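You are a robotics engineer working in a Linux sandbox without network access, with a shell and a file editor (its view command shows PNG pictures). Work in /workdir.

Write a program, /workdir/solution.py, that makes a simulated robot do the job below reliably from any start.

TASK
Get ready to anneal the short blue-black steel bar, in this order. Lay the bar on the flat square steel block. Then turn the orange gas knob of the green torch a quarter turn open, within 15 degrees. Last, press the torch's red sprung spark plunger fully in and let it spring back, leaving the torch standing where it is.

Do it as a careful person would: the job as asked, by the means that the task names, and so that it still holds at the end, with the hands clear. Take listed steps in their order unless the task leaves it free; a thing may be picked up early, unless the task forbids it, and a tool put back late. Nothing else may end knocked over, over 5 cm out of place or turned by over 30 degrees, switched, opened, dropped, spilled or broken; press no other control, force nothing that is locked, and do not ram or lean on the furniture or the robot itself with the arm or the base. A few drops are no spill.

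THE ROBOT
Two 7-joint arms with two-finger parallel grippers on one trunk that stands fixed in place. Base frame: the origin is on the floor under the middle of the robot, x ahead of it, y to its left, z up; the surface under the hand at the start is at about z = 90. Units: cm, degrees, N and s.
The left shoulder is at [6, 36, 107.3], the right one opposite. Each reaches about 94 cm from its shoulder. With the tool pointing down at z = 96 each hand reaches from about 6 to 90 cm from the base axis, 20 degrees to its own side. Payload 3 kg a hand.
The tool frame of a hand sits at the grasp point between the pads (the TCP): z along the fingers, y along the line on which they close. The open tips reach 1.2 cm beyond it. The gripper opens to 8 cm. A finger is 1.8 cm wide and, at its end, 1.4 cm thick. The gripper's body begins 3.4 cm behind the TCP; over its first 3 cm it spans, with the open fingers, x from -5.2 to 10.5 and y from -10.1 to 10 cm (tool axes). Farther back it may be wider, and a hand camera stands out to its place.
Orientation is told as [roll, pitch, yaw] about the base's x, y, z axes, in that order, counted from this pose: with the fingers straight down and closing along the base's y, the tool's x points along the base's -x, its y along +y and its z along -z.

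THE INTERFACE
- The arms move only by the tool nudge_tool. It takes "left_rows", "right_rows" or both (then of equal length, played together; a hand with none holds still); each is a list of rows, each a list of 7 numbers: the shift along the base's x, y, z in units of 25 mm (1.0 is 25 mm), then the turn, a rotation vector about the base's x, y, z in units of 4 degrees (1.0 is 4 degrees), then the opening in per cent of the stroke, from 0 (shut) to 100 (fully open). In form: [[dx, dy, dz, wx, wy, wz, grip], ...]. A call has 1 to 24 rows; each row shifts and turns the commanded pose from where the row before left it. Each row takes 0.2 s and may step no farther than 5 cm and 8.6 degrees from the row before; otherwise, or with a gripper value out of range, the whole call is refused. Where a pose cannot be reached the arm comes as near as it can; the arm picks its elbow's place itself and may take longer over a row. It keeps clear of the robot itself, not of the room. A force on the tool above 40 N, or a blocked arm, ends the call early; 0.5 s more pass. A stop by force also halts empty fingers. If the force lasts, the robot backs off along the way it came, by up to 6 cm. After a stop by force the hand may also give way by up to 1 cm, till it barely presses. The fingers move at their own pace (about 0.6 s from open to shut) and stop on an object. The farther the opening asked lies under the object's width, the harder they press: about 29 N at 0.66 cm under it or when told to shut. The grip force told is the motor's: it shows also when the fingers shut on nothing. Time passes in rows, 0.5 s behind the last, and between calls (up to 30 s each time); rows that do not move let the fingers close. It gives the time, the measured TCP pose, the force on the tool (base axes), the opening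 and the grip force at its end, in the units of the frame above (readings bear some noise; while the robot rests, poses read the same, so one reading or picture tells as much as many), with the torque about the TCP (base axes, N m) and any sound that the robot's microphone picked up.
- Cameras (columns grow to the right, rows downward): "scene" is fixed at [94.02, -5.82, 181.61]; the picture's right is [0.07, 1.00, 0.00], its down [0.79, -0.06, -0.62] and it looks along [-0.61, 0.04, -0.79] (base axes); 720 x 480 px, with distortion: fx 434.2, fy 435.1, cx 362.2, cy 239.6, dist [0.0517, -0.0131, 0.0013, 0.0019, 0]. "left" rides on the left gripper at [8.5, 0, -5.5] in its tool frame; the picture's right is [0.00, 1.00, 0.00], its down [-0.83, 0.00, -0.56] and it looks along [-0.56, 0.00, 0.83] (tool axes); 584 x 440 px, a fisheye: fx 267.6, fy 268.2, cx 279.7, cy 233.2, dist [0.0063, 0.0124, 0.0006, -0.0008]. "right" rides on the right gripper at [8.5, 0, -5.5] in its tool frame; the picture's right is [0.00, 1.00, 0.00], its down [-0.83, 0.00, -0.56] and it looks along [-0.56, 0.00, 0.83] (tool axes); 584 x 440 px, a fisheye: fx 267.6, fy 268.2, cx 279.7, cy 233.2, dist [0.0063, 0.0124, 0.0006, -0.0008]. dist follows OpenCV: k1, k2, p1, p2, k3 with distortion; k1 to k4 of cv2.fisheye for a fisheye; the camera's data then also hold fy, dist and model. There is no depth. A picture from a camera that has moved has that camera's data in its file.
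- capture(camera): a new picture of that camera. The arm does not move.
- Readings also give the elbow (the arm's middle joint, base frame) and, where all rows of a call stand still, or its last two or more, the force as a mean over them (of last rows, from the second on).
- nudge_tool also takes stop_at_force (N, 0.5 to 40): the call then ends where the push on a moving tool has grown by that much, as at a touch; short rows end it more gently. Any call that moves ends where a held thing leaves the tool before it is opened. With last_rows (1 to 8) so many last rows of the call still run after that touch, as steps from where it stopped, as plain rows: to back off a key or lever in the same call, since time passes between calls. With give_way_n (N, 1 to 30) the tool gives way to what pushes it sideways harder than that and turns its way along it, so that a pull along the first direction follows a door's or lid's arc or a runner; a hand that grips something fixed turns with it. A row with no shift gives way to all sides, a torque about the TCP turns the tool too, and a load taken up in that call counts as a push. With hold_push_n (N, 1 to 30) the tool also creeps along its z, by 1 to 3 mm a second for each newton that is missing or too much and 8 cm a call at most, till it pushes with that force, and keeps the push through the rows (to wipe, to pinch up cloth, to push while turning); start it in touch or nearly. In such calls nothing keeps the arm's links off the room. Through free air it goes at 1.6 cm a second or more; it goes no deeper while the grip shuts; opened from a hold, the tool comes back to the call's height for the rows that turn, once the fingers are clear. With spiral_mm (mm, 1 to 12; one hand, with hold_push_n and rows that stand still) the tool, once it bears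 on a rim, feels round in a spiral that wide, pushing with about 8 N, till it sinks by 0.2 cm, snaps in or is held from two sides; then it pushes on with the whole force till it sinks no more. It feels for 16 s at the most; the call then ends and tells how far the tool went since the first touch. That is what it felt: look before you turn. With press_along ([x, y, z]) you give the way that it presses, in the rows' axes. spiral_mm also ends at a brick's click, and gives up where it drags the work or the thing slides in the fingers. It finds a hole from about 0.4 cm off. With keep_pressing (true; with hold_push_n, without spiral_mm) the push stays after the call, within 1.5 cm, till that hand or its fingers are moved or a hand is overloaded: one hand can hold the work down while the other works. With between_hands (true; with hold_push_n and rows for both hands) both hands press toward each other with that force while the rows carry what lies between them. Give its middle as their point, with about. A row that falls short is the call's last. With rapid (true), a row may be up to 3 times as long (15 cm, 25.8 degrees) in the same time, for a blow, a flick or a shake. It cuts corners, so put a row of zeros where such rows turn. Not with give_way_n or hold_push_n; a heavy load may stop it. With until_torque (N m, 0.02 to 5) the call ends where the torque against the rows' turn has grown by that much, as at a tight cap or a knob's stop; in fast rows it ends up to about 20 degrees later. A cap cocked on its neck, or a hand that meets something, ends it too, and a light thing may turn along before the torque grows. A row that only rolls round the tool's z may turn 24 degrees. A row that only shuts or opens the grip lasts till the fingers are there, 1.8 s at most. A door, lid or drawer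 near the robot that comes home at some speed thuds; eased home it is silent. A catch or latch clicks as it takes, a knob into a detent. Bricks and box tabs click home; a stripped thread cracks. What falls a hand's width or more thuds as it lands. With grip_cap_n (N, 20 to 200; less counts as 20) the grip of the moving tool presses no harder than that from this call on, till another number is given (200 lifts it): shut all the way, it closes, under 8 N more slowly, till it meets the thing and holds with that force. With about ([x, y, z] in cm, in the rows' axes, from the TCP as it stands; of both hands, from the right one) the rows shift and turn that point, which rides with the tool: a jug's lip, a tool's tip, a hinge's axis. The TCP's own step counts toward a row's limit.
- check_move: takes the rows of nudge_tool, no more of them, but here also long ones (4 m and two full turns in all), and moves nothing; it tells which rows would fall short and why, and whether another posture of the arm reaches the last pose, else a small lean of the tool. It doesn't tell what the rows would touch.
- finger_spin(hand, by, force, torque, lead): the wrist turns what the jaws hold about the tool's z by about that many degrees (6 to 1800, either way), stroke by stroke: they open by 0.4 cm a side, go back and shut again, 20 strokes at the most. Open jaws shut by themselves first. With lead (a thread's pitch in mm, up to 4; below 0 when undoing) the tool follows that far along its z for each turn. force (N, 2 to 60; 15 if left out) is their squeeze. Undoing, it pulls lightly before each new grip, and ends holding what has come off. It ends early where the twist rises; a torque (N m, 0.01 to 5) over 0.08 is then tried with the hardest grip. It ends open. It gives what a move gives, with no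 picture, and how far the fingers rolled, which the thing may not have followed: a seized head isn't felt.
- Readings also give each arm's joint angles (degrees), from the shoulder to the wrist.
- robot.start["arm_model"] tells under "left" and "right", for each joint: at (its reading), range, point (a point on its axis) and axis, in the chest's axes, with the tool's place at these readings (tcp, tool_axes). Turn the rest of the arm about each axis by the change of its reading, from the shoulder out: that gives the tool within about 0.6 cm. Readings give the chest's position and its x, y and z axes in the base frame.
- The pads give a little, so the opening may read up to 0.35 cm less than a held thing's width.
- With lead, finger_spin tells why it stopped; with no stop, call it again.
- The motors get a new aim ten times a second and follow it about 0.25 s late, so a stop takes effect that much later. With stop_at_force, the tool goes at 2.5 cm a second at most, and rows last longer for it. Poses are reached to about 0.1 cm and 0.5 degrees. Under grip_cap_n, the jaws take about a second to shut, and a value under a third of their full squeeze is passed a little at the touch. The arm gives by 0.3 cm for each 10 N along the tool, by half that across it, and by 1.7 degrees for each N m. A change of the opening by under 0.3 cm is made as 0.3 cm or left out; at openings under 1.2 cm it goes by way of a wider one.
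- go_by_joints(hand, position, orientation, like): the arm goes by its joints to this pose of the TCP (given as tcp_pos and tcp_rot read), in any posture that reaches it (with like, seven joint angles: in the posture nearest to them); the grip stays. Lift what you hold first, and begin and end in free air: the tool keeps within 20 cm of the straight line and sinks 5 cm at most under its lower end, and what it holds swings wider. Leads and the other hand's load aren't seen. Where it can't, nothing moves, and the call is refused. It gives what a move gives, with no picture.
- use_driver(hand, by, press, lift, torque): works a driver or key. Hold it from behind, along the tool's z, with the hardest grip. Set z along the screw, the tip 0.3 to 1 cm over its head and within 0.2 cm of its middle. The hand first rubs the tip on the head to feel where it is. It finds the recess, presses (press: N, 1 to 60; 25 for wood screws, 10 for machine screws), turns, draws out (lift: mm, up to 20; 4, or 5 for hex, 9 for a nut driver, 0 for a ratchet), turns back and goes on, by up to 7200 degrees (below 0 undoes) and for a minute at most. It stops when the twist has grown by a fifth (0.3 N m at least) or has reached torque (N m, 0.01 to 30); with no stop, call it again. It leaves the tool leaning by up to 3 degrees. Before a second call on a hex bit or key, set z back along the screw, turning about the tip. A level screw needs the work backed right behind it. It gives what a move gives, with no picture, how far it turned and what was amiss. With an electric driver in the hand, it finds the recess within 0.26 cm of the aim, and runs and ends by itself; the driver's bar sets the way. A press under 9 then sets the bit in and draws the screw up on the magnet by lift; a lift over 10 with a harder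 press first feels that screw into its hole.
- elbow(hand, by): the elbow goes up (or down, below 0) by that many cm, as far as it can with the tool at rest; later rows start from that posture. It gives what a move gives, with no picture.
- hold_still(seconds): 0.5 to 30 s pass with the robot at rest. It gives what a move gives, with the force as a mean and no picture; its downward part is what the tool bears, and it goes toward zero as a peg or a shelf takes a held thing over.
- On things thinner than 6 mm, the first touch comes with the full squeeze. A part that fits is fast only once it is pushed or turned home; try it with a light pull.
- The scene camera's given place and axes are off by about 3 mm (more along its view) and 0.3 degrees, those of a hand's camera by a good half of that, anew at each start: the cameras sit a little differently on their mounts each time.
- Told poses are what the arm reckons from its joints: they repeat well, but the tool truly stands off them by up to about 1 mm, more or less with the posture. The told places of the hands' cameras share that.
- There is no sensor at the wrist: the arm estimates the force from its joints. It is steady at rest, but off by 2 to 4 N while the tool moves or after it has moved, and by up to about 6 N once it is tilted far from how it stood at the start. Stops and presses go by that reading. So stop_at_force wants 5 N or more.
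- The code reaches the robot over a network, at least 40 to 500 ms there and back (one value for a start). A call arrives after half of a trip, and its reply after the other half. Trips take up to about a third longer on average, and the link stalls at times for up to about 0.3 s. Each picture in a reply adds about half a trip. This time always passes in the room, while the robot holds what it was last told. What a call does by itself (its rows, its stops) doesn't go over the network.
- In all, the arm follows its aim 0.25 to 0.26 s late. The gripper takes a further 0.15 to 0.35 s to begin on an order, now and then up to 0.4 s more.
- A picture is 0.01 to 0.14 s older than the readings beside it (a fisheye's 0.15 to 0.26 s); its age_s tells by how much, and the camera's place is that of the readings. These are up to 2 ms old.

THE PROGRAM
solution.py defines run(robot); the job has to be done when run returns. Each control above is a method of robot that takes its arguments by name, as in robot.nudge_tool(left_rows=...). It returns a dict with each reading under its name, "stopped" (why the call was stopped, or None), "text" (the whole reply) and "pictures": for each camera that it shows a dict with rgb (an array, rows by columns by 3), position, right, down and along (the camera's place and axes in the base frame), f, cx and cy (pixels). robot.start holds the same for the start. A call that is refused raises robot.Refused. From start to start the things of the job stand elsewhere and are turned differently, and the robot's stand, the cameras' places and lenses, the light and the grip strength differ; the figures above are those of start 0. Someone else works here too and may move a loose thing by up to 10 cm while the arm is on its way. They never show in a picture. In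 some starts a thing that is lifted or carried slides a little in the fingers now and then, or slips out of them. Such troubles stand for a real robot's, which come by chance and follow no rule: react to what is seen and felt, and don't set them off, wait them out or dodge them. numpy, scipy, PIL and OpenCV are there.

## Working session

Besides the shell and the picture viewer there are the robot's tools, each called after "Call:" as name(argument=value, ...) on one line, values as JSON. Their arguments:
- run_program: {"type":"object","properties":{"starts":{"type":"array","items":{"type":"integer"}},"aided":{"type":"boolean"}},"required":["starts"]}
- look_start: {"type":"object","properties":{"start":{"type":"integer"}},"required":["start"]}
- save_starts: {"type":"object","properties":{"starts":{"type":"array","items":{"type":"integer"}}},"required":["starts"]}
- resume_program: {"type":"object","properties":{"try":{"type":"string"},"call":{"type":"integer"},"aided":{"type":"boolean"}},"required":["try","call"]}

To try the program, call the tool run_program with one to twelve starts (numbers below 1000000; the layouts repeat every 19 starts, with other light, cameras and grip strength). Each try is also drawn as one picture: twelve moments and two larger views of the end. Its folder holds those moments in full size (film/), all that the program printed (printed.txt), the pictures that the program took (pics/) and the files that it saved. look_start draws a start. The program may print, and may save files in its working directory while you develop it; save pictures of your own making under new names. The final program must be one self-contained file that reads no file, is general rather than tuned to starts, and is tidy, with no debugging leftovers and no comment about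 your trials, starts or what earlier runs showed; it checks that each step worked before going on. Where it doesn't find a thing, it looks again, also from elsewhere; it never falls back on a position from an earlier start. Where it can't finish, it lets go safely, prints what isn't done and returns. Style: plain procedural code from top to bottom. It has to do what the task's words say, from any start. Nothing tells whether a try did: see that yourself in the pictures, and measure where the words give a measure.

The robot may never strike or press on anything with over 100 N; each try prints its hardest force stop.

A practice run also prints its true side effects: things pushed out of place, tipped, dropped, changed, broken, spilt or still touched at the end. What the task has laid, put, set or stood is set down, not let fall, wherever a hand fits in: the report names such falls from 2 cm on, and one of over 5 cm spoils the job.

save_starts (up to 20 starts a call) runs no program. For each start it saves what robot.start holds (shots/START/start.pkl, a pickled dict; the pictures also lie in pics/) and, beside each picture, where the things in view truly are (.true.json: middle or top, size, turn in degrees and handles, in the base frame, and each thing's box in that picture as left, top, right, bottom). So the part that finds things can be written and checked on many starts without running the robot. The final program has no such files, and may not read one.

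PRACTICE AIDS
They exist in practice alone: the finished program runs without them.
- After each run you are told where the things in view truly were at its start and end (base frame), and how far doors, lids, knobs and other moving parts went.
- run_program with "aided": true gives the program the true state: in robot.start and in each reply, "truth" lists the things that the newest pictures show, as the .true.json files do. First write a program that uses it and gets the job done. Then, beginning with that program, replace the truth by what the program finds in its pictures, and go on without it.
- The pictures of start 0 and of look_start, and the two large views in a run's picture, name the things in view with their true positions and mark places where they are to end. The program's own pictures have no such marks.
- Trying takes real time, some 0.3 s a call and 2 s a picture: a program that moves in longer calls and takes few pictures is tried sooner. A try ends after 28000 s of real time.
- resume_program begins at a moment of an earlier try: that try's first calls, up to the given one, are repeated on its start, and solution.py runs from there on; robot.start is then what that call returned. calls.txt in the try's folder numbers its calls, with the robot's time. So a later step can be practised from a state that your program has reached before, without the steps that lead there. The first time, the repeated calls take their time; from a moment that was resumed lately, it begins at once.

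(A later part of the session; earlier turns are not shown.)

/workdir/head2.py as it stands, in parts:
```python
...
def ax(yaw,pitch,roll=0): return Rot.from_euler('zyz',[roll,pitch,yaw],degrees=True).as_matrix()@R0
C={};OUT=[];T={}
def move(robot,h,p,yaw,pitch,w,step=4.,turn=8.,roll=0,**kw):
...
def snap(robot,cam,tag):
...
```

```bash
cd /workdir; cat runs/006*/log.txt | tr -s ' '
```

```text
55 0 0 1.35 w 5.01 20.4 click 0.5 1.7 [0.3 0.2 0.1] after [-0.5 -1. 0.1] -5
55 0 0 1.6 w 4.92 20.6 click 0.5 2.6 [0.3 0.2 0. ] after [-0.9 -0.8 0.1] -11
55 0 0 1.85 w 4.92 20.4 click 0.5 2.6 [ 0.1 0.1 -0.1] after [-1.4 -0.4 0. ] -11
55 0 5 1.35 w 4.62 19.9 click -0.0 4.0 [ 1.3 -0.6 0. ] after [-0.7 -0.9 0. ] -17
55 0 5 1.6 w 5.1 19.8 click 0.5 2.9 [ 0.4 -0.2 0. ] after [-1.1 -0.1 0. ] -15
55 0 5 1.85 w 5.07 20.0 click 0.5 2.4 [ 0.1 0. -0.1] after [-1.3 0.4 0. ] -14
55 0 5 2.1 w 5.07 20.0 click 0.5 1.7 [ 0. 0.4 -0.1] after [-1.2 1.2 -0.1] -12
55 0 10 1.35 w 5.31 20.5 click 0.5 4.4 [ 0.3 -0.8 0.1] after [-0.8 0.3 0.1] 341
55 0 10 1.6 w 0.0 14.0 None 0.03 57.4 [ 19.6 3.2 -12.7] after [ 19.6 3.2 -12.7] -166
55 0 0 1.35 w 4.93 44.6 click 0.51 1.3 [0.3 0.1 0. ] after [-0.6 -1. 0.1] -7
55 0 0 1.6 w 4.86 44.4 click 0.51 1.3 [ 0.2 0.1 -0.1] after [ 0. -0.8 -0.1] 1
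55 0 0 1.85 w 4.82 44.8 click 0.51 1.8 [ 0.2 -0.1 0.1] after [ 0. -0.1 0. ] -3
55 0 5 1.35 w 5.04 42.2 click 0.51 1.1 [ 0.4 -0.1 0.1] after [ 0.4 -0.4 0. ] 2
55 0 5 1.6 w 4.99 44.4 click 0.51 0.6 [0.1 0. 0. ] after [ 0.2 -0.3 0. ] -1
55 0 5 1.85 w 4.97 44.6 click 0.51 0.0 [0. 0.1 0. ] after [ 0. -0.2 0. ] -2
55 0 5 2.1 w 4.95 44.7 click 0.51 0.0 [0. 0. 0.] after [ 0. -0.2 0. ] -2
55 0 10 1.35 w 5.26 42.4 click 0.51 1.1 [0.3 0. 0.1] after [ 0.4 -0.2 0. ] 2
55 0 10 1.6 w 5.08 42.0 click 0.51 2.4 [ 0.1 -0.2 0.1] after [0.4 0.1 0. ] -1
55 0 10 1.85 w 4.99 44.4 click 0.51 3.5 [ 0.1 -0.2 0.1] after [-0.3 0.2 0. ] 3
55 0 10 2.1 w 5.02 43.9 click 0.51 2.9 [ 0.1 -0.2 0.1] after [0.2 0.2 0. ] -3
55 0 10 2.35 w 5.04 43.9 click 0.51 1.1 [ 0. -0.1 0. ] after [ 0.2 -0.1 0. ] -4
55 0.4 0 1.35 w 4.84 45.4 click 0.51 3.5 [ 0.6 -0.3 0.2] after [-0.6 -0.7 0.1] -10
55 0.4 0 1.6 w 4.88 44.8 click 0.51 2.1 [0.2 0.2 0. ] after [-1.2 -0.4 0. ] -5
55 0.4 0 1.85 w 4.84 44.8 click 0.51 0.6 [-0.1 0.2 -0.1] after [-0.5 -0.4 -0.1] 3
55 0.4 5 1.35 w 5.04 41.6 click 0.51 0.8 [ 0.3 -0.1 0. ] after [ 0. -0.7 0. ] 0
55 0.4 5 1.6 w 4.97 44.6 click 0.51 0.6 [0.1 0. 0. ] after [ 0.2 -0.4 0. ] -3
55 0.4 5 1.85 w 4.95 44.9 click 0.51 0.0 [0.1 0. 0. ] after [ 0. -0.1 0. ] -3
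55 0.4 5 2.1 w 4.86 45.0 click, click 0.51 2.9 [0. 0. 0.1] after [0.2 0. 0. ] -2
55 0.4 10 1.35 w 5.15 42.0 click 0.51 2.4 [ 0.3 -0.3 0.1] after [-0.1 -0.5 0. ] 5
55 0.4 10 1.6 w 5.08 42.6 click 0.51 2.1 [ 0.2 -0.1 0.1] after [0.4 0.1 0. ] -3
55 0.4 10 1.85 w 4.99 44.0 click 0.51 2.9 [ 0.1 -0.2 0.1] after [0.2 0.2 0. ] -3
55 0.4 10 2.1 w 4.99 44.5 click 0.51 2.9 [ 0.1 -0.2 0.1] after [0.3 0. 0. ] -5
55 0.4 10 2.35 w 5.02 44.2 click 0.51 2.1 [ 0. -0.1 0.1] after [0.2 0. 0. ] -6
68 0.3 0 1.35 w 4.93 44.2 click 0.51 4.0 [ 0.5 -0.1 0.2] after [-1.3 0.3 0.1] -9
68 0.3 0 1.6 w 4.95 45.6 click 0.51 3.3 [0.1 0.4 0. ] after [-1.9 1.6 0.1] -2
68 0.3 0 1.85 w 4.62 44.2 click 0.11 4.7 [-0.2 1.1 0. ] after [-2.1 1.7 -0.1] 0
68 0.3 5 1.35 w 4.75 44.6 None 0.05 10.8 [0.2 0.8 0.5] after [-1.8 2.3 0.1] 4
68 0.3 5 1.6 w 4.91 44.9 click 0.31 4.9 [-0.2 1.1 0. ] after [-1.8 1.9 0. ] -2
68 0.3 5 1.85 w 5.08 45.2 click 0.51 3.3 [-0.2 0.9 -0.1] after [-2. 1.6 -0.2] -4
68 0.3 5 2.1 w 4.58 44.5 click 0.1 3.1 [-0.4 1.1 0.1] after [-0.6 1.3 0. ] 2
68 0.3 10 1.35 w 5.08 40.0 click 0.51 2.4 [ 0.1 -0.3 0.3] after [-0.7 -0.2 0. ] -2
68 0.3 10 1.6 w 5.1 43.9 click, click 0.51 1.3 [ 0. -0.1 0. ] after [ 0.2 -0.1 0. ] -2
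68 0.3 10 1.85 w 4.97 44.5 click 0.51 3.8 [-0.2 -0.1 0.2] after [0.1 0.3 0. ] 1
68 0.3 10 2.1 w 5.02 44.5 click 0.51 2.9 [-0.1 -0.1 0.1] after [0.2 0.2 0. ] 0
68 0.3 10 2.35 w 5.04 45.0 click 0.51 0.8 [ 0. -0.1 0. ] after [ 0. -0.1 0. ] -3
```

```bash
cd /workdir; cat head2.py > solution.py; cat >> solution.py <<'E'
def run(robot):
    st=robot.start;h='left';f=open('log.txt','w')
    for g in ('left','right'): C[g]=np.array([*st[g+'_tcp_pos'],0,0,0])
    for t in st['truth']: T[t['name']]=t
    move(robot,'right',[36,-42,135],0,0,8)
    K=np.array(T['gas knob']['centre'])
    move(robot,h,K+[0,0,8],-180,15,8)
    move(robot,h,K+[-8,0,4],-180,55,8)
    for pitch,s,roll,off,op in ((55,0,0,1.8,8),(55,0,0,1.8,6.6),(55,0,0,1.35,6.6),(68,.3,0,1.85,6.6)):
            K=np.array(T['gas knob']['centre']); ty=np.array(T['spark button']['axis']); yaw=np.degrees(np.arctan2(ty[1],ty[0]))-90
            if K[2]<105: break
            R=ax(yaw,pitch);a=R[:,2];n=-R[:,0]
            P=K+[0,0,-2.5]-0.3*ty+(off-2.45*np.sin(np.radians(roll)))*n+s*a
            rl=roll if (ax(yaw,pitch,roll)[:,1]@n)*(R[:,1]@ty)>0 else -roll
            print('==',pitch,s,roll,off,op,file=f)
            for tag,p,w in (('pre',P-4*a+.5*n,op),('in',P+.5*n,op),('up',P,6.2),('shut',P,0),('open',P,op),('out',P-2*a+.7*n,max(op,7)),('out2',P-4*a+.7*n,8)):
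                r=move(robot,h,p,yaw,pitch,w,roll=rl,step=1); snap(robot,h,tag)
                t2=T['spark button']['axis']
                print(tag,r['t'],'w',r['left_width'],r['left_finger_force'],r['left_wrist_force'],r['stopped'],T['spark button']['now'],T['gas knob']['axis'][:2],np.round(T['gas knob']['centre']-K,1),round(np.degrees(np.arctan2(t2[1],t2[0]))-90-yaw),file=f,flush=True)
    pickle.dump(OUT,open('views.pkl','wb'))
E
```

```text
(no output)
```

Call:
run_program(starts=[13], aided=true)

```text
start 13: the program ran to its end; ended at 57 s after 59 calls; force stops 0; side effects: none; picture: runs/007_start13/film.png
truly, at the start (base frame, cm): blued steel bar middle [49.6, 37.0, 90.7], turned 20.0 degrees; steel bench block top [66.8, 14.1, 92.0], turned 166.0 degrees; gas knob middle [50.5, -5.0, 105.6], turned to 0.0 degrees (shut 0.0, open 90.0); spark button middle [50.5, -2.3, 102.5], slid to -0.0 (shut 0.0, open 0.5); butane torch middle [50.5, -6.7, 97.2], turned -90.0 degrees
truly, at the end (base frame, cm): blued steel bar middle [49.6, 37.0, 90.7], turned 20.0 degrees; steel bench block top [66.8, 14.1, 92.0], turned 166.0 degrees; gas knob middle [49.4, -7.3, 105.6], turned to 0.0 degrees (shut 0.0, open 90.0); spark button middle [50.1, -4.6, 102.5], slid to -0.0 (shut 0.0, open 0.5); butane torch middle [48.9, -8.9, 97.2], turned -105.0 degrees; binding wire spool middle [66.0, -17.5, 92.5], turned -90.0 degrees; silver ring middle [64.3, -26.3, 90.6], turned -90.0 degrees; steel bench block middle [66.8, 14.1, 91.0], turned 172.0 degrees; silver ring middle [63.5, -28.7, 90.6], turned -90.0 degrees; silver ring middle [66.7, -26.3, 90.6], turned -90.0 degrees; parts dish middle [65.5, -28.0, 90.9], turned -90.0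 degrees; silver ring middle [65.5, -30.1, 90.6], turned -90.0 degrees; hand file middle [73.0, -27.5, 91.1], turned -86.0 degrees; silver ring middle [67.5, -28.7, 90.6], turned -90.0 degrees; pendant blank middle [66.5, -39.0, 90.1], turned -90.0 degrees; chain-nose pliers handle middle [83.6, 10.5, 90.4], turned to 0.0 degrees (shut 0.0, open 28.0)
truly, parts that move: gas knob turns from 0 (shut) to 90 (open) degrees: 0 at the start, 0 to 0 on the way, 0 at the end; spark button slides from 0 (shut) to 5 (open) mm: -0 at the start, -0 to 5 on the way, -0 at the end; chain-nose pliers handle turns from 0 (shut) to 28 (open) degrees: 0 at the start, 0 to 0 on the way, 0 at the end
```

```bash
cd /workdir; cat runs/007*/log.txt | tr -s ' '
```

```text
== 55 0 0 1.8 8
pre 11.3 w 8.01 0.1 [0.9, 0.3, 2.0] None -0.0 [0.0, 0.0] [0. 0. 0.] 0
in 13.1 w 8.01 0.0 [3.4, 0.7, -0.3] None -0.0 [0.0, 0.0] [0. 0. 0.] 0
up 14.9 w 6.21 0.1 [0.1, 0.1, -0.4] None -0.0 [0.0, 0.0] [0. 0. 0.] 0
shut 16.9 w 4.86 20.1 [0.2, 0.0, 1.3] None 0.5 [0.0, 0.0] [0. 0. 0.] 0
open 18.5 w 7.98 0.1 [1.8, 0.1, 1.0] None -0.0 [0.0, 0.0] [ 0.2 -0.2 0. ] -2
out 20.0 w 7.98 0.2 [1.9, -0.1, 0.2] None -0.0 [0.0, 0.0] [ 0.2 -0.2 0. ] -2
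out2 21.4 w 7.98 0.2 [1.9, 1.3, -0.5] None -0.0 [0.0, 0.0] [ 0.2 -0.2 0. ] -2
== 55 0 0 1.8 6.6
pre 23.1 w 6.57 0.1 [3.2, 1.0, 0.5] None -0.0 [0.0, 0.0] [0. 0. 0.] 0
in 24.8 w 6.57 0.2 [2.0, 1.1, 0.4] None -0.0 [0.0, 0.0] [0. 0. 0.] 0
up 26.5 w 6.18 0.0 [3.0, -1.2, 0.9] None -0.0 [0.0, 0.0] [0. 0. 0.] 0
shut 28.3 w 4.86 19.8 [0.9, 0.4, 0.5] None 0.5 [0.01, -0.05] [ 0.3 -0.1 0.2] -1
open 29.9 w 6.57 0.0 [1.5, -1.0, 0.3] None -0.0 [0.0, 0.0] [-0.2 0. 0. ] 4
out 31.4 w 6.96 0.0 [2.8, 0.3, 1.2] None -0.0 [0.0, 0.0] [-0.2 0. 0. ] 4
out2 32.8 w 7.95 0.0 [3.0, 1.5, -1.6] None -0.0 [0.0, 0.0] [-0.2 0. 0. ] 4
== 55 0 0 1.35 6.6
pre 34.5 w 6.57 0.1 [1.1, 1.0, -1.1] None -0.0 [0.0, 0.0] [0. 0. 0.] 0
in 36.5 w 6.57 0.2 [2.2, 0.0, 0.1] None -0.0 [0.0, 0.0] [0. 0. 0.] 0
up 38.1 w 6.18 0.3 [0.8, 0.7, -1.1] None -0.0 [0.0, 0.04] [0.2 0.2 0.1] 3
shut 40.3 w 4.98 19.9 [1.3, 1.5, -1.3] None 0.5 [0.01, 0.04] [0.3 0.3 0.1] 4
open 41.8 w 6.6 0.2 [1.8, 1.0, -1.7] None -0.0 [0.01, 0.03] [ 0.4 -0.5 0.1] 3
out 43.4 w 7.02 0.4 [1.4, -0.7, 1.4] None -0.0 [0.0, 0.07] [-0.7 -0.9 0.2] -7
out2 45.0 w 8.01 0.1 [1.5, -1.4, -2.4] None -0.0 [0.01, 0.01] [-1.3 -1.9 0. ] -17
== 68 0.3 0 1.85 6.6
pre 46.5 w 6.6 0.1 [2.5, 0.8, 0.4] None -0.0 [0.0, 0.0] [-0.1 -0.2 0. ] -1
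in 48.3 w 6.6 0.1 [3.4, 1.3, 1.4] None -0.0 [0.0, 0.0] [-0.1 -0.2 0. ] -1
up 50.0 w 6.21 0.0 [2.5, -0.3, 0.4] None -0.0 [0.0, 0.0] [-0.1 -0.2 0. ] -1
shut 52.5 w 4.89 19.6 [0.9, 0.2, 0.3] None 0.5 [0.0, 0.0] [0.1 0.1 0. ] 1
open 53.8 w 6.6 0.1 [2.0, -0.4, 0.9] None -0.0 [0.0, 0.0] [ 0.2 -0.2 0. ] 0
out 55.4 w 6.99 0.0 [3.2, 0.3, -0.5] None -0.0 [0.0, 0.0] [ 0.2 -0.2 0. ] 0
out2 56.7 w 7.98 0.0 [2.4, 1.2, -0.6] None -0.0 [0.0, 0.0] [ 0.2 -0.2 0. ] 0
```

```bash
cd /workdir; cat head2.py > solution.py; cat >> solution.py <<'E'
def run(robot):
    st=robot.start;h='left';f=open('log.txt','w')
    rng=np.random.default_rng(int(st['left_tcp_pos'][0]*100))
    for g in ('left','right'): C[g]=np.array([*st[g+'_tcp_pos'],0,0,0])
    for t in st['truth']: T[t['name']]=t
    move(robot,'right',[36,-42,135],0,0,8)
    K=np.array(T['gas knob']['centre'])
    move(robot,h,K+[0,0,8],-180,15,8)
    move(robot,h,K+[-8,0,4],-180,55,8,grip_cap_n=20)
    for i in range(110):
            pitch=rng.choice([52,60,68]);s=rng.uniform(-.2,.6);roll=rng.choice([0,2.5,5,7.5]);off=rng.uniform(1.55,2.0+roll*.05);lat=rng.uniform(0.1,.6);dy=rng.uniform(-2,2)
            K=np.array(T['gas knob']['centre']); ty=np.array(T['spark button']['axis']); yaw=(np.degrees(np.arctan2(ty[1],ty[0]))-90)%360-360
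            if K[2]<105 or abs(yaw+180)>75: break
            R=ax(yaw+dy,pitch);a=R[:,2];n=-R[:,0]
            P=K+[0,0,-2.5]-lat*ty+(off-2.45*np.sin(np.radians(roll)))*n+s*a
            rl=roll if (ax(yaw,pitch,5)[:,1]@n)*(R[:,1]@ty)>0 else -roll
            o=[pitch,s,roll,off,lat,dy]
            for tag,p,w in (('pre',P-3*a+.5*n,8),('in',P+.5*n,8),('up',P,6.4),('shut',P,0),('open',P,8),('out2',P-4*a+.9*n,8)):
                r=move(robot,h,p,yaw+dy,pitch,w,roll=rl,step=1)
                if tag in('shut','out2'):
                    if tag=='out2': robot.hold_still(seconds=1)
                    snap(robot,h,tag);OUT.clear()
                    t2=T['spark button']['axis']
                    o+=[r['left_width'],r['left_finger_force'],T['spark button']['now'],np.degrees(np.hypot(*T['gas knob']['axis'][:2])),np.linalg.norm(T['gas knob']['centre']-K),(np.degrees(np.arctan2(t2[1],t2[0]))-90-yaw+180)%360-180,float('click' in r['text'])]
            print(*np.round(o,2),file=f,flush=True)
E
cp solution.py sweep.py
cat > dev_sw.py <<'E'
import numpy as np,glob,sys
D=np.vstack([np.loadtxt(f) for f in glob.glob(f'runs/{sys.argv[1]}*/log.txt')])
print(len(D))
def rep(n,m): 
    d=D[m]
    if len(d): print(n,len(d),'fail',(d[:,8]<0.49).sum(),'tilt %.1f max %.1f shift %.2f max %.2f yaw %.1f'%(d[:,9].mean(),d[:,9].max(),d[:,17].mean(),d[:,17].max(),abs(d[:,18]).mean()))
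for r in np.unique(D[:,2]):
    for lo in np.arange(1.55,2.4,.15): rep(f'roll {r} off {lo:.2f}',(D[:,2]==r)&(D[:,3]>=lo)&(D[:,3]<lo+.15))
for p in np.unique(D[:,0]): rep(f'pitch {p}',D[:,0]==p)
for lo in (-.2,0,.2,.4): rep(f's {lo}',(D[:,1]>=lo)&(D[:,1]<lo+.2))
for lo in (.1,.225,.35,.475): rep(f'lat {lo}',(D[:,4]>=lo)&(D[:,4]<lo+.125))
ok=D[:,8]>=.49
print('w ok',np.percentile(D[ok,6],[0,2,10,50,90,100]),'click',D[ok,12].mean(),'force',np.unique(D[:,7].round()));print('w fail',D[~ok][:,[6,8,12]].tolist())
E
```

```text
(no output)
```

Call:
run_program(starts=[13,14,3,2], aided=true)

```text
start 13: the program ran to its end; ended at 318 s after 255 calls; force stops 0; side effects: torch tipped; torch was pushed out of place; picture: runs/008_start13/film.png
truly, at the start (base frame, cm): blued steel bar middle [49.6, 37.0, 90.7], turned 20.0 degrees; steel bench block top [66.8, 14.1, 92.0], turned 166.0 degrees; gas knob middle [50.5, -5.0, 105.6], turned to 0.0 degrees (shut 0.0, open 90.0); spark button middle [50.5, -2.3, 102.5], slid to -0.0 (shut 0.0, open 0.5); butane torch middle [50.5, -6.7, 97.2], turned -90.0 degrees
truly, at the end (base frame, cm): blued steel bar middle [49.6, 37.0, 90.7], turned 20.0 degrees; steel bench block top [66.8, 14.1, 92.0], turned 166.0 degrees; gas knob middle [61.9, 2.2, 91.3], turned to 0.0 degrees (shut 0.0, open 90.0); spark button middle [57.9, 3.3, 91.7], slid to -0.0 (shut 0.0, open 0.5); butane torch middle [58.8, 10.1, 92.4], turned 33.0 degrees; binding wire spool middle [66.0, -17.5, 92.5], turned -90.0 degrees; silver ring middle [64.3, -26.3, 90.6], turned -90.0 degrees; silver ring middle [63.5, -28.7, 90.6], turned -90.0 degrees; steel bench block middle [66.8, 14.1, 91.0], turned 172.0 degrees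; silver ring middle [66.7, -26.3, 90.6], turned -90.0 degrees; parts dish middle [65.5, -28.0, 90.9], turned -90.0 degrees; silver ring middle [65.5, -30.1, 90.6], turned -90.0 degrees; hand file middle [73.0, -27.5, 91.1], turned -86.0 degrees; silver ring middle [67.5, -28.7, 90.6], turned -90.0 degrees; pendant blank middle [66.5, -39.0, 90.1], turned -90.0 degrees; chain-nose pliers handle middle [83.6, 10.5, 90.4], turned to 0.0 degrees (shut 0.0, open 28.0)
truly, parts that move: gas knob turns from 0 (shut) to 90 (open) degrees: 0 at the start, 0 to 0 on the way, 0 at the end; spark button slides from 0 (shut) to 5 (open) mm: -0 at the start, -0 to 5 on the way, -0 at the end; chain-nose pliers handle turns from 0 (shut) to 28 (open) degrees: 0 at the start, 0 to 0 on the way, 0 at the end

start 14: the program ran to its end; ended at 93 s after 66 calls; force stops 0; side effects: torch tipped; torch was pushed out of place; picture: runs/008_start14/film.png
truly, at the start (base frame, cm): blued steel bar middle [34.3, 9.3, 90.7], turned -10.0 degrees; steel bench block top [62.4, 3.4, 92.0], turned -132.0 degrees; gas knob middle [45.5, -5.0, 105.6], turned to 0.0 degrees (shut 0.0, open 90.0); spark button middle [45.5, -2.3, 102.5], slid to -0.0 (shut 0.0, open 0.5); butane torch middle [45.5, -6.7, 97.2], turned -90.0 degrees
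truly, at the end (base frame, cm): blued steel bar middle [34.3, 9.3, 90.7], turned -10.0 degrees; steel bench block top [62.4, 3.4, 92.0], turned -132.0 degrees; gas knob middle [56.9, -2.0, 91.3], turned to 0.0 degrees (shut 0.0, open 90.0); spark button middle [54.1, 1.0, 91.7], slid to -0.0 (shut 0.0, open 0.5); butane torch middle [48.5, -2.9, 92.4], turned -95.0 degrees; binding wire spool middle [61.0, -17.5, 92.5], turned -90.0 degrees; steel bench block middle [62.4, 3.4, 91.0], turned -126.0 degrees; silver ring middle [59.3, -26.3, 90.6], turned -90.0 degrees; silver ring middle [58.5, -28.7, 90.6], turned -90.0 degrees; silver ring middle [61.7, -26.3, 90.6], turned -90.0 degrees; parts dish middle [60.5, -28.0, 90.9], turned -90.0 degrees; silver ring middle [60.5, -30.1, 90.6], turned -90.0 degrees; silver ring middle [62.5, -28.6, 90.6], turned -90.0 degrees; hand file middle [68.0, -27.5, 91.1], turned -86.0 degrees; pendant blank middle [61.5, -39.0, 90.1], turned -90.0 degrees
truly, parts that move: gas knob turns from 0 (shut) to 90 (open) degrees: 0 at the start, 0 to 0 on the way, 0 at the end; spark button slides from 0 (shut) to 5 (open) mm: -0 at the start, -0 to 5 on the way, -0 at the end; chain-nose pliers handle turns from 0 (shut) to 28 (open) degrees: 0 at the start, 0 to 0 on the way, 0 at the end

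start 3: the program ran to its end; ended at 283 s after 237 calls; force stops 0; side effects: torch tipped; torch was pushed out of place; picture: runs/008_start3/film.png
truly, at the start (base frame, cm): blued steel bar middle [48.9, 7.9, 90.7], turned -153.0 degrees; steel bench block top [74.4, -3.0, 92.0], turned 64.0 degrees; gas knob middle [50.5, -10.0, 105.6], turned to 0.0 degrees (shut 0.0, open 90.0); spark button middle [50.5, -7.3, 102.5], slid to -0.0 (shut 0.0, open 0.5); butane torch middle [50.5, -11.7, 97.2], turned -90.0 degrees
truly, at the end (base frame, cm): blued steel bar middle [48.8, 8.1, 90.7], turned -150.0 degrees; steel bench block top [74.4, -3.0, 92.0], turned 64.0 degrees; gas knob middle [66.2, -5.0, 91.8], turned to 0.0 degrees (shut 0.0, open 90.0); spark button middle [63.5, -2.0, 91.5], slid to -0.0 (shut 0.0, open 0.5); butane torch middle [67.7, 3.3, 93.0], turned 0.0 degrees; steel bench block middle [74.4, -3.0, 91.0], turned 70.0 degrees; medium doming die middle [66.0, 27.0, 92.6], turned -90.0 degrees; binding wire spool middle [66.0, -22.5, 92.5], turned -90.0 degrees; chain-nose pliers handle middle [83.6, 5.5, 90.4], turned to 0.0 degrees (shut 0.0, open 28.0); chain-nose pliers middle [86.4, 5.4, 90.5], turned -76.0 degrees; silver ring middle [64.3, -31.3, 90.6], turned -90.0 degrees; hand file middle [73.0, -32.5, 91.1], turned -86.0 degrees; silver ring middle [66.7, -31.3, 90.6], turned -90.0 degrees; swage block middle [88.2, 12.9, 92.6], turned 173.0 degrees; silver ring middle [63.5, -33.7, 90.6], turned -90.0 degrees; parts dish middle [65.5, -33.0, 90.9], turned -90.0 degrees
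truly, parts that move: gas knob turns from 0 (shut) to 90 (open) degrees: 0 at the start, 0 to 0 on the way, 0 at the end; spark button slides from 0 (shut) to 5 (open) mm: -0 at the start, -0 to 5 on the way, -0 at the end; chain-nose pliers handle turns from 0 (shut) to 28 (open) degrees: 0 at the start, 0 to 0 on the way, 0 at the end

start 2: the program ran to its end; ended at 328 s after 255 calls; force stops 0; side effects: torch tipped; torch was pushed out of place; picture: runs/008_start2/film.png
truly, at the start (base frame, cm): blued steel bar middle [48.3, 23.7, 90.7], turned 87.0 degrees; steel bench block top [60.0, -5.6, 92.0], turned -168.0 degrees; gas knob middle [45.5, -15.0, 105.6], turned to 0.0 degrees (shut 0.0, open 90.0); spark button middle [45.5, -12.3, 102.5], slid to -0.0 (shut 0.0, open 0.5); butane torch middle [45.5, -16.7, 97.2], turned -90.0 degrees
truly, at the end (base frame, cm): blued steel bar middle [48.3, 23.7, 90.7], turned 87.0 degrees; steel bench block top [60.0, -5.6, 92.0], turned -168.0 degrees; gas knob middle [52.8, 9.7, 91.3], turned to 0.0 degrees (shut 0.0, open 90.0); spark button middle [49.4, 7.3, 91.7], slid to -0.0 (shut 0.0, open 0.5); butane torch middle [44.7, 12.2, 92.4], turned 84.0 degrees; steel bench block middle [60.0, -5.6, 91.0], turned -162.0 degrees; binding wire spool middle [61.0, -27.5, 92.5], turned -90.0 degrees; silver ring middle [59.3, -36.3, 90.6], turned -90.0 degrees; medium doming die middle [61.0, 22.0, 92.6], turned -90.0 degrees; silver ring middle [58.5, -38.7, 90.6], turned -90.0 degrees; silver ring middle [61.7, -36.3, 90.6], turned -90.0 degrees; parts dish middle [60.5, -38.0, 90.9], turned -90.0 degrees; hand file middle [68.0, -37.5, 91.1], turned -86.0 degrees; silver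 ring middle [60.5, -40.1, 90.6], turned -90.0 degrees; silver ring middle [62.5, -38.6, 90.6], turned -90.0 degrees; chain-nose pliers handle middle [78.6, 0.5, 90.4], turned to 0.0 degrees (shut 0.0, open 28.0)
truly, parts that move: gas knob turns from 0 (shut) to 90 (open) degrees: 0 at the start, 0 to 0 on the way, 0 at the end; spark button slides from 0 (shut) to 5 (open) mm: -0 at the start, -0 to 5 on the way, -0 at the end; chain-nose pliers handle turns from 0 (shut) to 28 (open) degrees: 0 at the start, 0 to 0 on the way, 0 at the end
```

```bash
cd /workdir; python3 dev_sw.py 008
```

```text
89
roll 0.0 off 1.55 3 fail 0 tilt 0.4 max 1.3 shift 0.57 max 0.81 yaw 0.6
roll 0.0 off 1.70 12 fail 2 tilt 2.0 max 19.2 shift 1.30 max 3.96 yaw 4.7
roll 0.0 off 1.85 7 fail 2 tilt 16.7 max 57.0 shift 6.30 max 20.73 yaw 19.8
roll 0.0 off 2.00 1 fail 0 tilt 0.0 max 0.0 shift 2.75 max 2.75 yaw 20.2
roll 2.5 off 1.55 5 fail 0 tilt 0.2 max 1.1 shift 0.60 max 2.61 yaw 5.8
roll 2.5 off 1.70 5 fail 0 tilt 0.0 max 0.0 shift 0.29 max 0.61 yaw 0.4
roll 2.5 off 1.85 4 fail 0 tilt 0.6 max 2.4 shift 0.67 max 1.32 yaw 5.6
roll 2.5 off 2.00 2 fail 1 tilt 1.5 max 3.1 shift 1.53 max 2.33 yaw 8.0
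roll 5.0 off 1.55 9 fail 1 tilt 6.5 max 57.1 shift 2.89 max 23.84 yaw 18.1
roll 5.0 off 1.70 4 fail 0 tilt 0.1 max 0.6 shift 0.46 max 1.14 yaw 1.7
roll 5.0 off 1.85 8 fail 1 tilt 0.5 max 2.9 shift 0.48 max 1.88 yaw 0.9
roll 5.0 off 2.00 8 fail 2 tilt 2.8 max 14.2 shift 0.96 max 2.61 yaw 5.9
roll 5.0 off 2.15 2 fail 0 tilt 0.0 max 0.0 shift 1.08 max 1.22 yaw 2.9
roll 7.5 off 1.55 2 fail 0 tilt 0.0 max 0.0 shift 0.20 max 0.20 yaw 2.3
roll 7.5 off 1.70 7 fail 1 tilt 8.8 max 56.8 shift 3.08 max 20.28 yaw 20.6
roll 7.5 off 1.85 3 fail 0 tilt 0.0 max 0.0 shift 0.23 max 0.32 yaw 2.5
roll 7.5 off 2.00 1 fail 0 tilt 0.0 max 0.0 shift 0.22 max 0.22 yaw 2.4
roll 7.5 off 2.15 4 fail 0 tilt 0.0 max 0.0 shift 0.28 max 0.50 yaw 1.9
roll 7.5 off 2.30 2 fail 1 tilt 2.6 max 4.1 shift 1.20 max 2.30 yaw 3.6
pitch 52.0 24 fail 1 tilt 0.5 max 3.5 shift 0.48 max 2.32 yaw 2.6
pitch 60.0 33 fail 5 tilt 4.0 max 57.0 shift 1.91 max 20.73 yaw 7.1
pitch 68.0 32 fail 5 tilt 4.9 max 57.1 shift 2.12 max 23.84 yaw 12.3
s -0.2 24 fail 3 tilt 1.3 max 19.2 shift 0.75 max 3.27 yaw 4.2
s 0 20 fail 4 tilt 6.9 max 57.0 shift 2.65 max 20.73 yaw 10.5
s 0.2 23 fail 2 tilt 2.8 max 56.8 shift 1.40 max 20.28 yaw 7.5
s 0.4 22 fail 2 tilt 3.1 max 57.1 shift 1.79 max 23.84 yaw 9.4
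lat 0.1 18 fail 2 tilt 4.3 max 57.1 shift 2.06 max 23.84 yaw 11.2
lat 0.225 22 fail 3 tilt 6.1 max 56.8 shift 2.26 max 20.73 yaw 10.9
lat 0.35 25 fail 4 tilt 0.9 max 4.6 shift 0.76 max 2.61 yaw 4.0
lat 0.475 22 fail 2 tilt 3.0 max 57.0 shift 1.62 max 20.39 yaw 6.6
w ok [4.85  4.85  4.86  4.97  5.076 5.13 ] click 1.0 force [ 0.  5. 16. 17. 18. 19. 20. 21. 22.]
w fail [[4.41, -0.0, 0.0], [4.41, 0.02, 1.0], [4.71, -0.0, 0.0], [0.0, -0.0, 0.0], [4.42, -0.0, 1.0], [4.42, -0.0, 1.0], [0.0, -0.0, 0.0], [4.48, -0.0, 1.0], [4.86, -0.0, 0.0], [0.1, -0.0, 1.0], [0.0, -0.0, 0.0]]
```

```bash
cd /workdir; for f in runs/008*/log.txt; do echo $f; awk '{if ($9<0.49 || $18>1.5) print NR": "$0}' $f; done
```

```text
runs/008_start13/log.txt
15: 52.0 0.44 5.0 2.1 0.51 0.24 4.86 19.6 0.5 3.49 0.14 -1.72 1.0 7.98 0.1 -0.0 9.76 2.32 10.5 0.0
16: 68.0 -0.14 5.0 1.87 0.51 -0.73 4.41 19.7 -0.0 2.92 1.47 -3.03 0.0 8.01 0.0 -0.0 0.0 1.88 -1.24 0.0
19: 60.0 -0.17 0.0 1.77 0.11 -0.63 4.89 20.0 0.5 0.0 0.1 -0.56 1.0 7.98 0.0 -0.0 0.0 1.92 14.52 0.0
26: 60.0 -0.19 2.5 2.1 0.35 -1.65 4.41 20.2 0.02 3.09 0.24 -3.07 1.0 8.01 0.3 -0.0 16.23 2.33 15.5 0.0
27: 68.0 -0.12 0.0 1.81 0.28 1.55 4.71 19.9 -0.0 19.22 2.14 2.16 0.0 8.01 0.0 -0.0 17.43 3.27 10.7 0.0
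28: 60.0 0.16 0.0 1.87 0.24 0.64 0.0 15.7 -0.0 56.73 20.73 79.49 0.0 8.01 0.0 -0.0 56.73 20.73 79.49 0.0
runs/008_start14/log.txt
6: 68.0 0.18 0.0 2.0 0.59 1.54 4.86 16.9 0.5 0.0 0.2 0.0 1.0 7.96 0.2 -0.0 7.34 2.75 20.23 0.0
7: 60.0 0.15 0.0 1.89 0.48 1.67 0.0 0.1 -0.0 56.96 20.39 -41.08 0.0 8.01 0.2 -0.0 56.96 20.39 -41.08 0.0
runs/008_start2/log.txt
19: 52.0 0.09 0.0 1.84 0.43 -0.33 4.48 21.0 -0.0 3.09 0.33 -4.01 1.0 7.98 0.0 -0.0 0.0 1.91 -8.06 0.0
24: 60.0 0.46 0.0 1.74 0.22 0.14 4.85 17.5 0.5 0.0 0.0 0.0 1.0 8.0 0.1 -0.0 7.79 3.96 5.12 0.0
25: 68.0 0.13 5.0 2.05 0.15 -0.51 4.86 20.6 -0.0 14.17 1.07 6.39 0.0 7.96 0.0 -0.0 0.0 2.09 21.43 0.0
27: 68.0 -0.19 2.5 1.64 0.53 1.02 4.88 17.5 0.5 1.15 0.1 0.0 1.0 7.98 0.1 -0.0 12.99 2.61 23.87 0.0
28: 68.0 0.49 5.0 1.61 0.2 -1.91 0.1 0.1 -0.0 57.07 23.84 134.08 1.0 8.0 0.0 -0.0 57.07 23.84 134.08 0.0
runs/008_start3/log.txt
11: 60.0 0.32 5.0 2.14 0.42 -1.52 4.42 18.1 -0.0 4.58 0.54 -4.91 1.0 8.0 0.0 -0.0 0.0 2.61 8.23 0.0
25: 60.0 0.55 7.5 2.32 0.38 -1.99 4.42 17.9 -0.0 4.13 0.35 -6.91 1.0 8.0 0.1 -0.0 12.09 2.3 5.87 0.0
26: 68.0 0.39 7.5 1.82 0.32 -0.12 0.0 4.9 -0.0 56.75 20.28 118.14 0.0 7.97 0.0 -0.0 56.75 20.28 118.14 0.0
```

View /workdir/runs/007_start13/film.png

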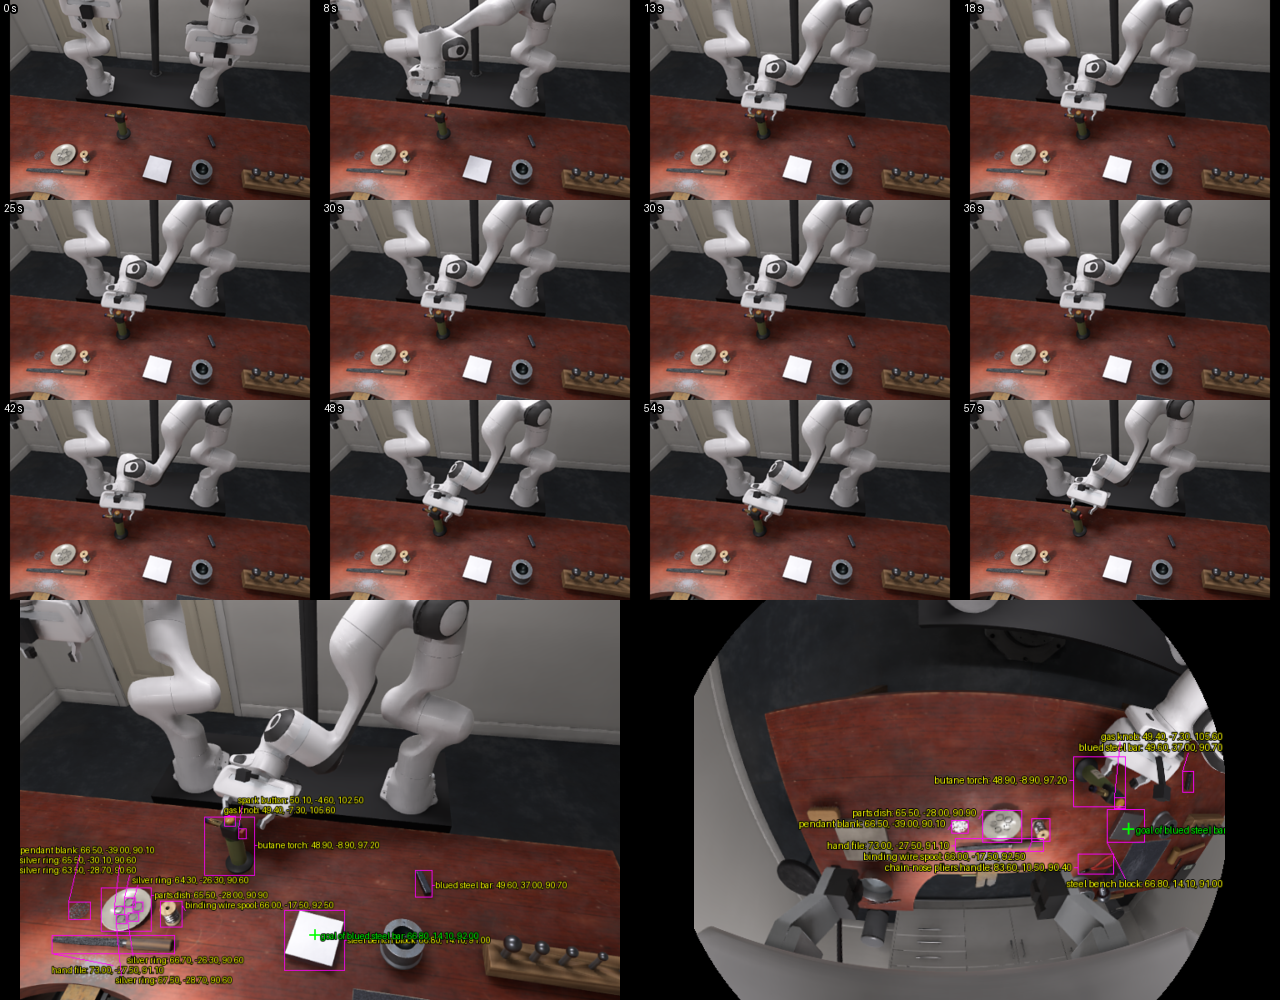

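```bash
cd /workdir; cat head2.py > solution.py; cat >> solution.py <<'E'
def run(robot):
    st=robot.start;h='left';f=open('log.txt','w')
    rng=np.random.default_rng(int(st['left_tcp_pos'][0]*100))
    for g in ('left','right'): C[g]=np.array([*st[g+'_tcp_pos'],0,0,0])
    for t in st['truth']: T[t['name']]=t
    move(robot,'right',[36,-42,135],0,0,8)
    K=np.array(T['gas knob']['centre'])
    move(robot,h,K+[0,0,8],-180,15,8)
    move(robot,h,K+[-8,0,4],-180,55,8,grip_cap_n=20)
    for i in range(70):
            pitch=rng.choice([45,52,60]);s=rng.uniform(0,.4);roll=rng.choice([4,6.5]);off=rng.uniform(1.62,1.8+roll*.04);lat=rng.uniform(0.15,.5);dy=rng.uniform(-1.5,1.5);slow=i%2
            K=np.array(T['gas knob']['centre']); ty=np.array(T['spark button']['axis']); yaw=(np.degrees(np.arctan2(ty[1],ty[0]))-90)%360-360
            if K[2]<105 or abs(yaw+180)>75: break
            R=ax(yaw+dy,pitch);a=R[:,2];n=-R[:,0]
            P=K+[0,0,-2.5]-lat*ty+(off-2.45*np.sin(np.radians(roll)))*n+s*a
            rl=roll if (ax(yaw,pitch,5)[:,1]@n)*(R[:,1]@ty)>0 else -roll
            o=[pitch,s,roll,off,lat,dy,slow]
            for tag,p,w in (('pre',P-3*a+.5*n,8),('in',P+.5*n,8),('up',P,6.4),('shut',P,0),('open',P,8),('down',P+.8*n,8),('out2',P-6*a+.8*n,8)):
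                if tag=='open' and slow:
                    robot.nudge_tool(left_rows=[[0]*6+[x/.08] for x in np.repeat([4.7,5.02,5.34,5.66,6],2).tolist()])
                r=move(robot,h,p,yaw+dy,pitch,w,roll=rl,step=1)
                if tag in('shut','open','out2'):
                    snap(robot,h,tag);OUT.clear()
                    t2=T['spark button']['axis']
                    o+=[r['left_width'],T['spark button']['now'],np.degrees(np.hypot(*T['gas knob']['axis'][:2])),np.linalg.norm(T['gas knob']['centre']-K),(np.degrees(np.arctan2(t2[1],t2[0]))-90-yaw+180)%360-180]
            print(*np.round(o,2),file=f,flush=True)
            if o[-3]>0: robot.hold_still(seconds=10);snap(robot,h,tag)
E
cp solution.py sweep2.py
cat > dev_sw.py <<'E'
import numpy as np,glob,sys
np.set_printoptions(linewidth=200,suppress=True)
D=np.vstack([np.loadtxt(f) for f in glob.glob(f'runs/{sys.argv[1]}*/log.txt')])
print(len(D))
def rep(n,m): 
    d=D[m]
    if len(d): print(n,len(d),'fail',(d[:,8]<0.49).sum(),'tilt %.1f max %.1f | open shift %.2f max %.2f tiltmax %.1f| out shift %.2f max %.2f yaw %.1f'%(d[:,9].mean(),d[:,9].max(),d[:,15].mean(),d[:,15].max(),d[:,14].max(),d[:,20].mean(),d[:,20].max(),abs(d[:,21]).mean()))
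for k,n in ((0,'pitch'),(2,'roll'),(6,'slow')):
  for p in np.unique(D[:,k]): rep(f'{n} {p}',D[:,k]==p)
for d in D[(D[:,8]<.49)|(D[:,20]>1)][:25]: print(*d[:7],'|',*d[7:12],'|',*d[14:17],'|',*d[19:])
E
```

```text
(no output)
```

Call:
run_program(starts=[13,14], aided=true)

```text
start 13: the program ran to its end; ended at 908 s after 738 calls; force stops 0; side effects: torch was pushed out of place; picture: runs/009_start13/film.png
truly, at the start (base frame, cm): blued steel bar middle [49.6, 37.0, 90.7], turned 20.0 degrees; steel bench block top [66.8, 14.1, 92.0], turned 166.0 degrees; gas knob middle [50.5, -5.0, 105.6], turned to 0.0 degrees (shut 0.0, open 90.0); spark button middle [50.5, -2.3, 102.5], slid to -0.0 (shut 0.0, open 0.5); butane torch middle [50.5, -6.7, 97.2], turned -90.0 degrees
truly, at the end (base frame, cm): blued steel bar middle [49.6, 37.0, 90.7], turned 20.0 degrees; steel bench block top [66.8, 14.1, 92.0], turned 166.0 degrees; gas knob middle [54.0, -27.6, 105.6], turned to 0.0 degrees (shut 0.0, open 90.0); spark button middle [54.6, -25.0, 102.5], slid to -0.0 (shut 0.0, open 0.5); butane torch middle [53.6, -29.3, 97.2], turned -103.0 degrees; silver ring middle [63.5, -28.7, 90.6], turned -90.0 degrees; silver ring middle [64.3, -26.3, 90.6], turned -90.0 degrees; parts dish middle [65.5, -28.0, 90.9], turned -90.0 degrees; silver ring middle [65.5, -30.1, 90.6], turned -90.0 degrees; binding wire spool middle [66.0, -17.5, 92.5], turned -90.0 degrees; silver ring middle [66.7, -26.3, 90.6], turned -90.0 degrees; silver ring middle [67.5, -28.7, 90.6], turned -90.0 degrees; pendant blank middle [66.5, -39.0, 90.1], turned -90.0 degrees; hand file middle [73.0, -27.5, 91.1], turned -86.0 degrees; burnt ring middle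 [76.0, -53.0, 90.2], turned -60.0 degrees
truly, parts that move: gas knob turns from 0 (shut) to 90 (open) degrees: 0 at the start, 0 to 0 on the way, 0 at the end; spark button slides from 0 (shut) to 5 (open) mm: -0 at the start, -0 to 5 on the way, -0 at the end; chain-nose pliers handle turns from 0 (shut) to 28 (open) degrees: 0 at the start, 0 to 0 on the way, 0 at the end; sweeps drawer slides from 0 (shut) to 260 (open) mm: 0 at the start, 0 to 0 on the way, 0 at the end

start 14: the program ran to its end; ended at 866 s after 685 calls; force stops 0; side effects: torch was pushed out of place; picture: runs/009_start14/film.png
truly, at the start (base frame, cm): blued steel bar middle [34.3, 9.3, 90.7], turned -10.0 degrees; steel bench block top [62.4, 3.4, 92.0], turned -132.0 degrees; gas knob middle [45.5, -5.0, 105.6], turned to 0.0 degrees (shut 0.0, open 90.0); spark button middle [45.5, -2.3, 102.5], slid to -0.0 (shut 0.0, open 0.5); butane torch middle [45.5, -6.7, 97.2], turned -90.0 degrees
truly, at the end (base frame, cm): blued steel bar middle [34.3, 9.3, 90.7], turned -10.0 degrees; steel bench block top [62.4, 3.4, 92.0], turned -132.0 degrees; gas knob middle [43.8, -11.5, 105.6], turned to 0.0 degrees (shut 0.0, open 90.0); spark button middle [46.4, -10.9, 102.5], slid to -0.0 (shut 0.0, open 0.5); butane torch middle [42.1, -11.9, 97.2], turned -166.0 degrees; binding wire spool middle [61.0, -17.5, 92.5], turned -90.0 degrees; steel bench block middle [62.4, 3.4, 91.0], turned -126.0 degrees; silver ring middle [59.3, -26.3, 90.6], turned -90.0 degrees; silver ring middle [58.5, -28.7, 90.6], turned -90.0 degrees; silver ring middle [61.7, -26.3, 90.6], turned -90.0 degrees; parts dish middle [60.5, -28.0, 90.9], turned -90.0 degrees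; hand file middle [68.0, -27.5, 91.1], turned -86.0 degrees; silver ring middle [60.5, -30.1, 90.6], turned -90.0 degrees; silver ring middle [62.5, -28.6, 90.6], turned -90.0 degrees; pendant blank middle [61.5, -39.0, 90.1], turned -90.0 degrees; chain-nose pliers handle middle [78.6, 10.5, 90.4], turned to 0.0 degrees (shut 0.0, open 28.0)
truly, parts that move: gas knob turns from 0 (shut) to 90 (open) degrees: 0 at the start, 0 to 0 on the way, 0 at the end; spark button slides from 0 (shut) to 5 (open) mm: -0 at the start, -0 to 5 on the way, -0 at the end; chain-nose pliers handle turns from 0 (shut) to 28 (open) degrees: 0 at the start, 0 to 0 on the way, 0 at the end
```

```bash
cd /workdir; python3 dev_sw.py 009
```

```text
135
pitch 45.0 37 fail 0 tilt 0.0 max 0.6 | open shift 0.23 max 0.63 tiltmax 0.0| out shift 0.23 max 0.63 yaw 1.3
pitch 52.0 47 fail 0 tilt 0.0 max 0.6 | open shift 0.23 max 0.50 tiltmax 0.0| out shift 0.23 max 0.50 yaw 0.8
pitch 60.0 51 fail 0 tilt 0.1 max 0.8 | open shift 0.30 max 0.81 tiltmax 0.0| out shift 0.30 max 0.81 yaw 1.4
roll 4.0 69 fail 0 tilt 0.1 max 0.8 | open shift 0.25 max 0.73 tiltmax 0.0| out shift 0.25 max 0.73 yaw 1.0
roll 6.5 66 fail 0 tilt 0.1 max 0.8 | open shift 0.26 max 0.81 tiltmax 0.0| out shift 0.26 max 0.81 yaw 1.3
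slow 0.0 68 fail 0 tilt 0.1 max 0.8 | open shift 0.27 max 0.81 tiltmax 0.0| out shift 0.27 max 0.81 yaw 1.1
slow 1.0 67 fail 0 tilt 0.1 max 0.8 | open shift 0.24 max 0.63 tiltmax 0.0| out shift 0.24 max 0.63 yaw 1.2
```

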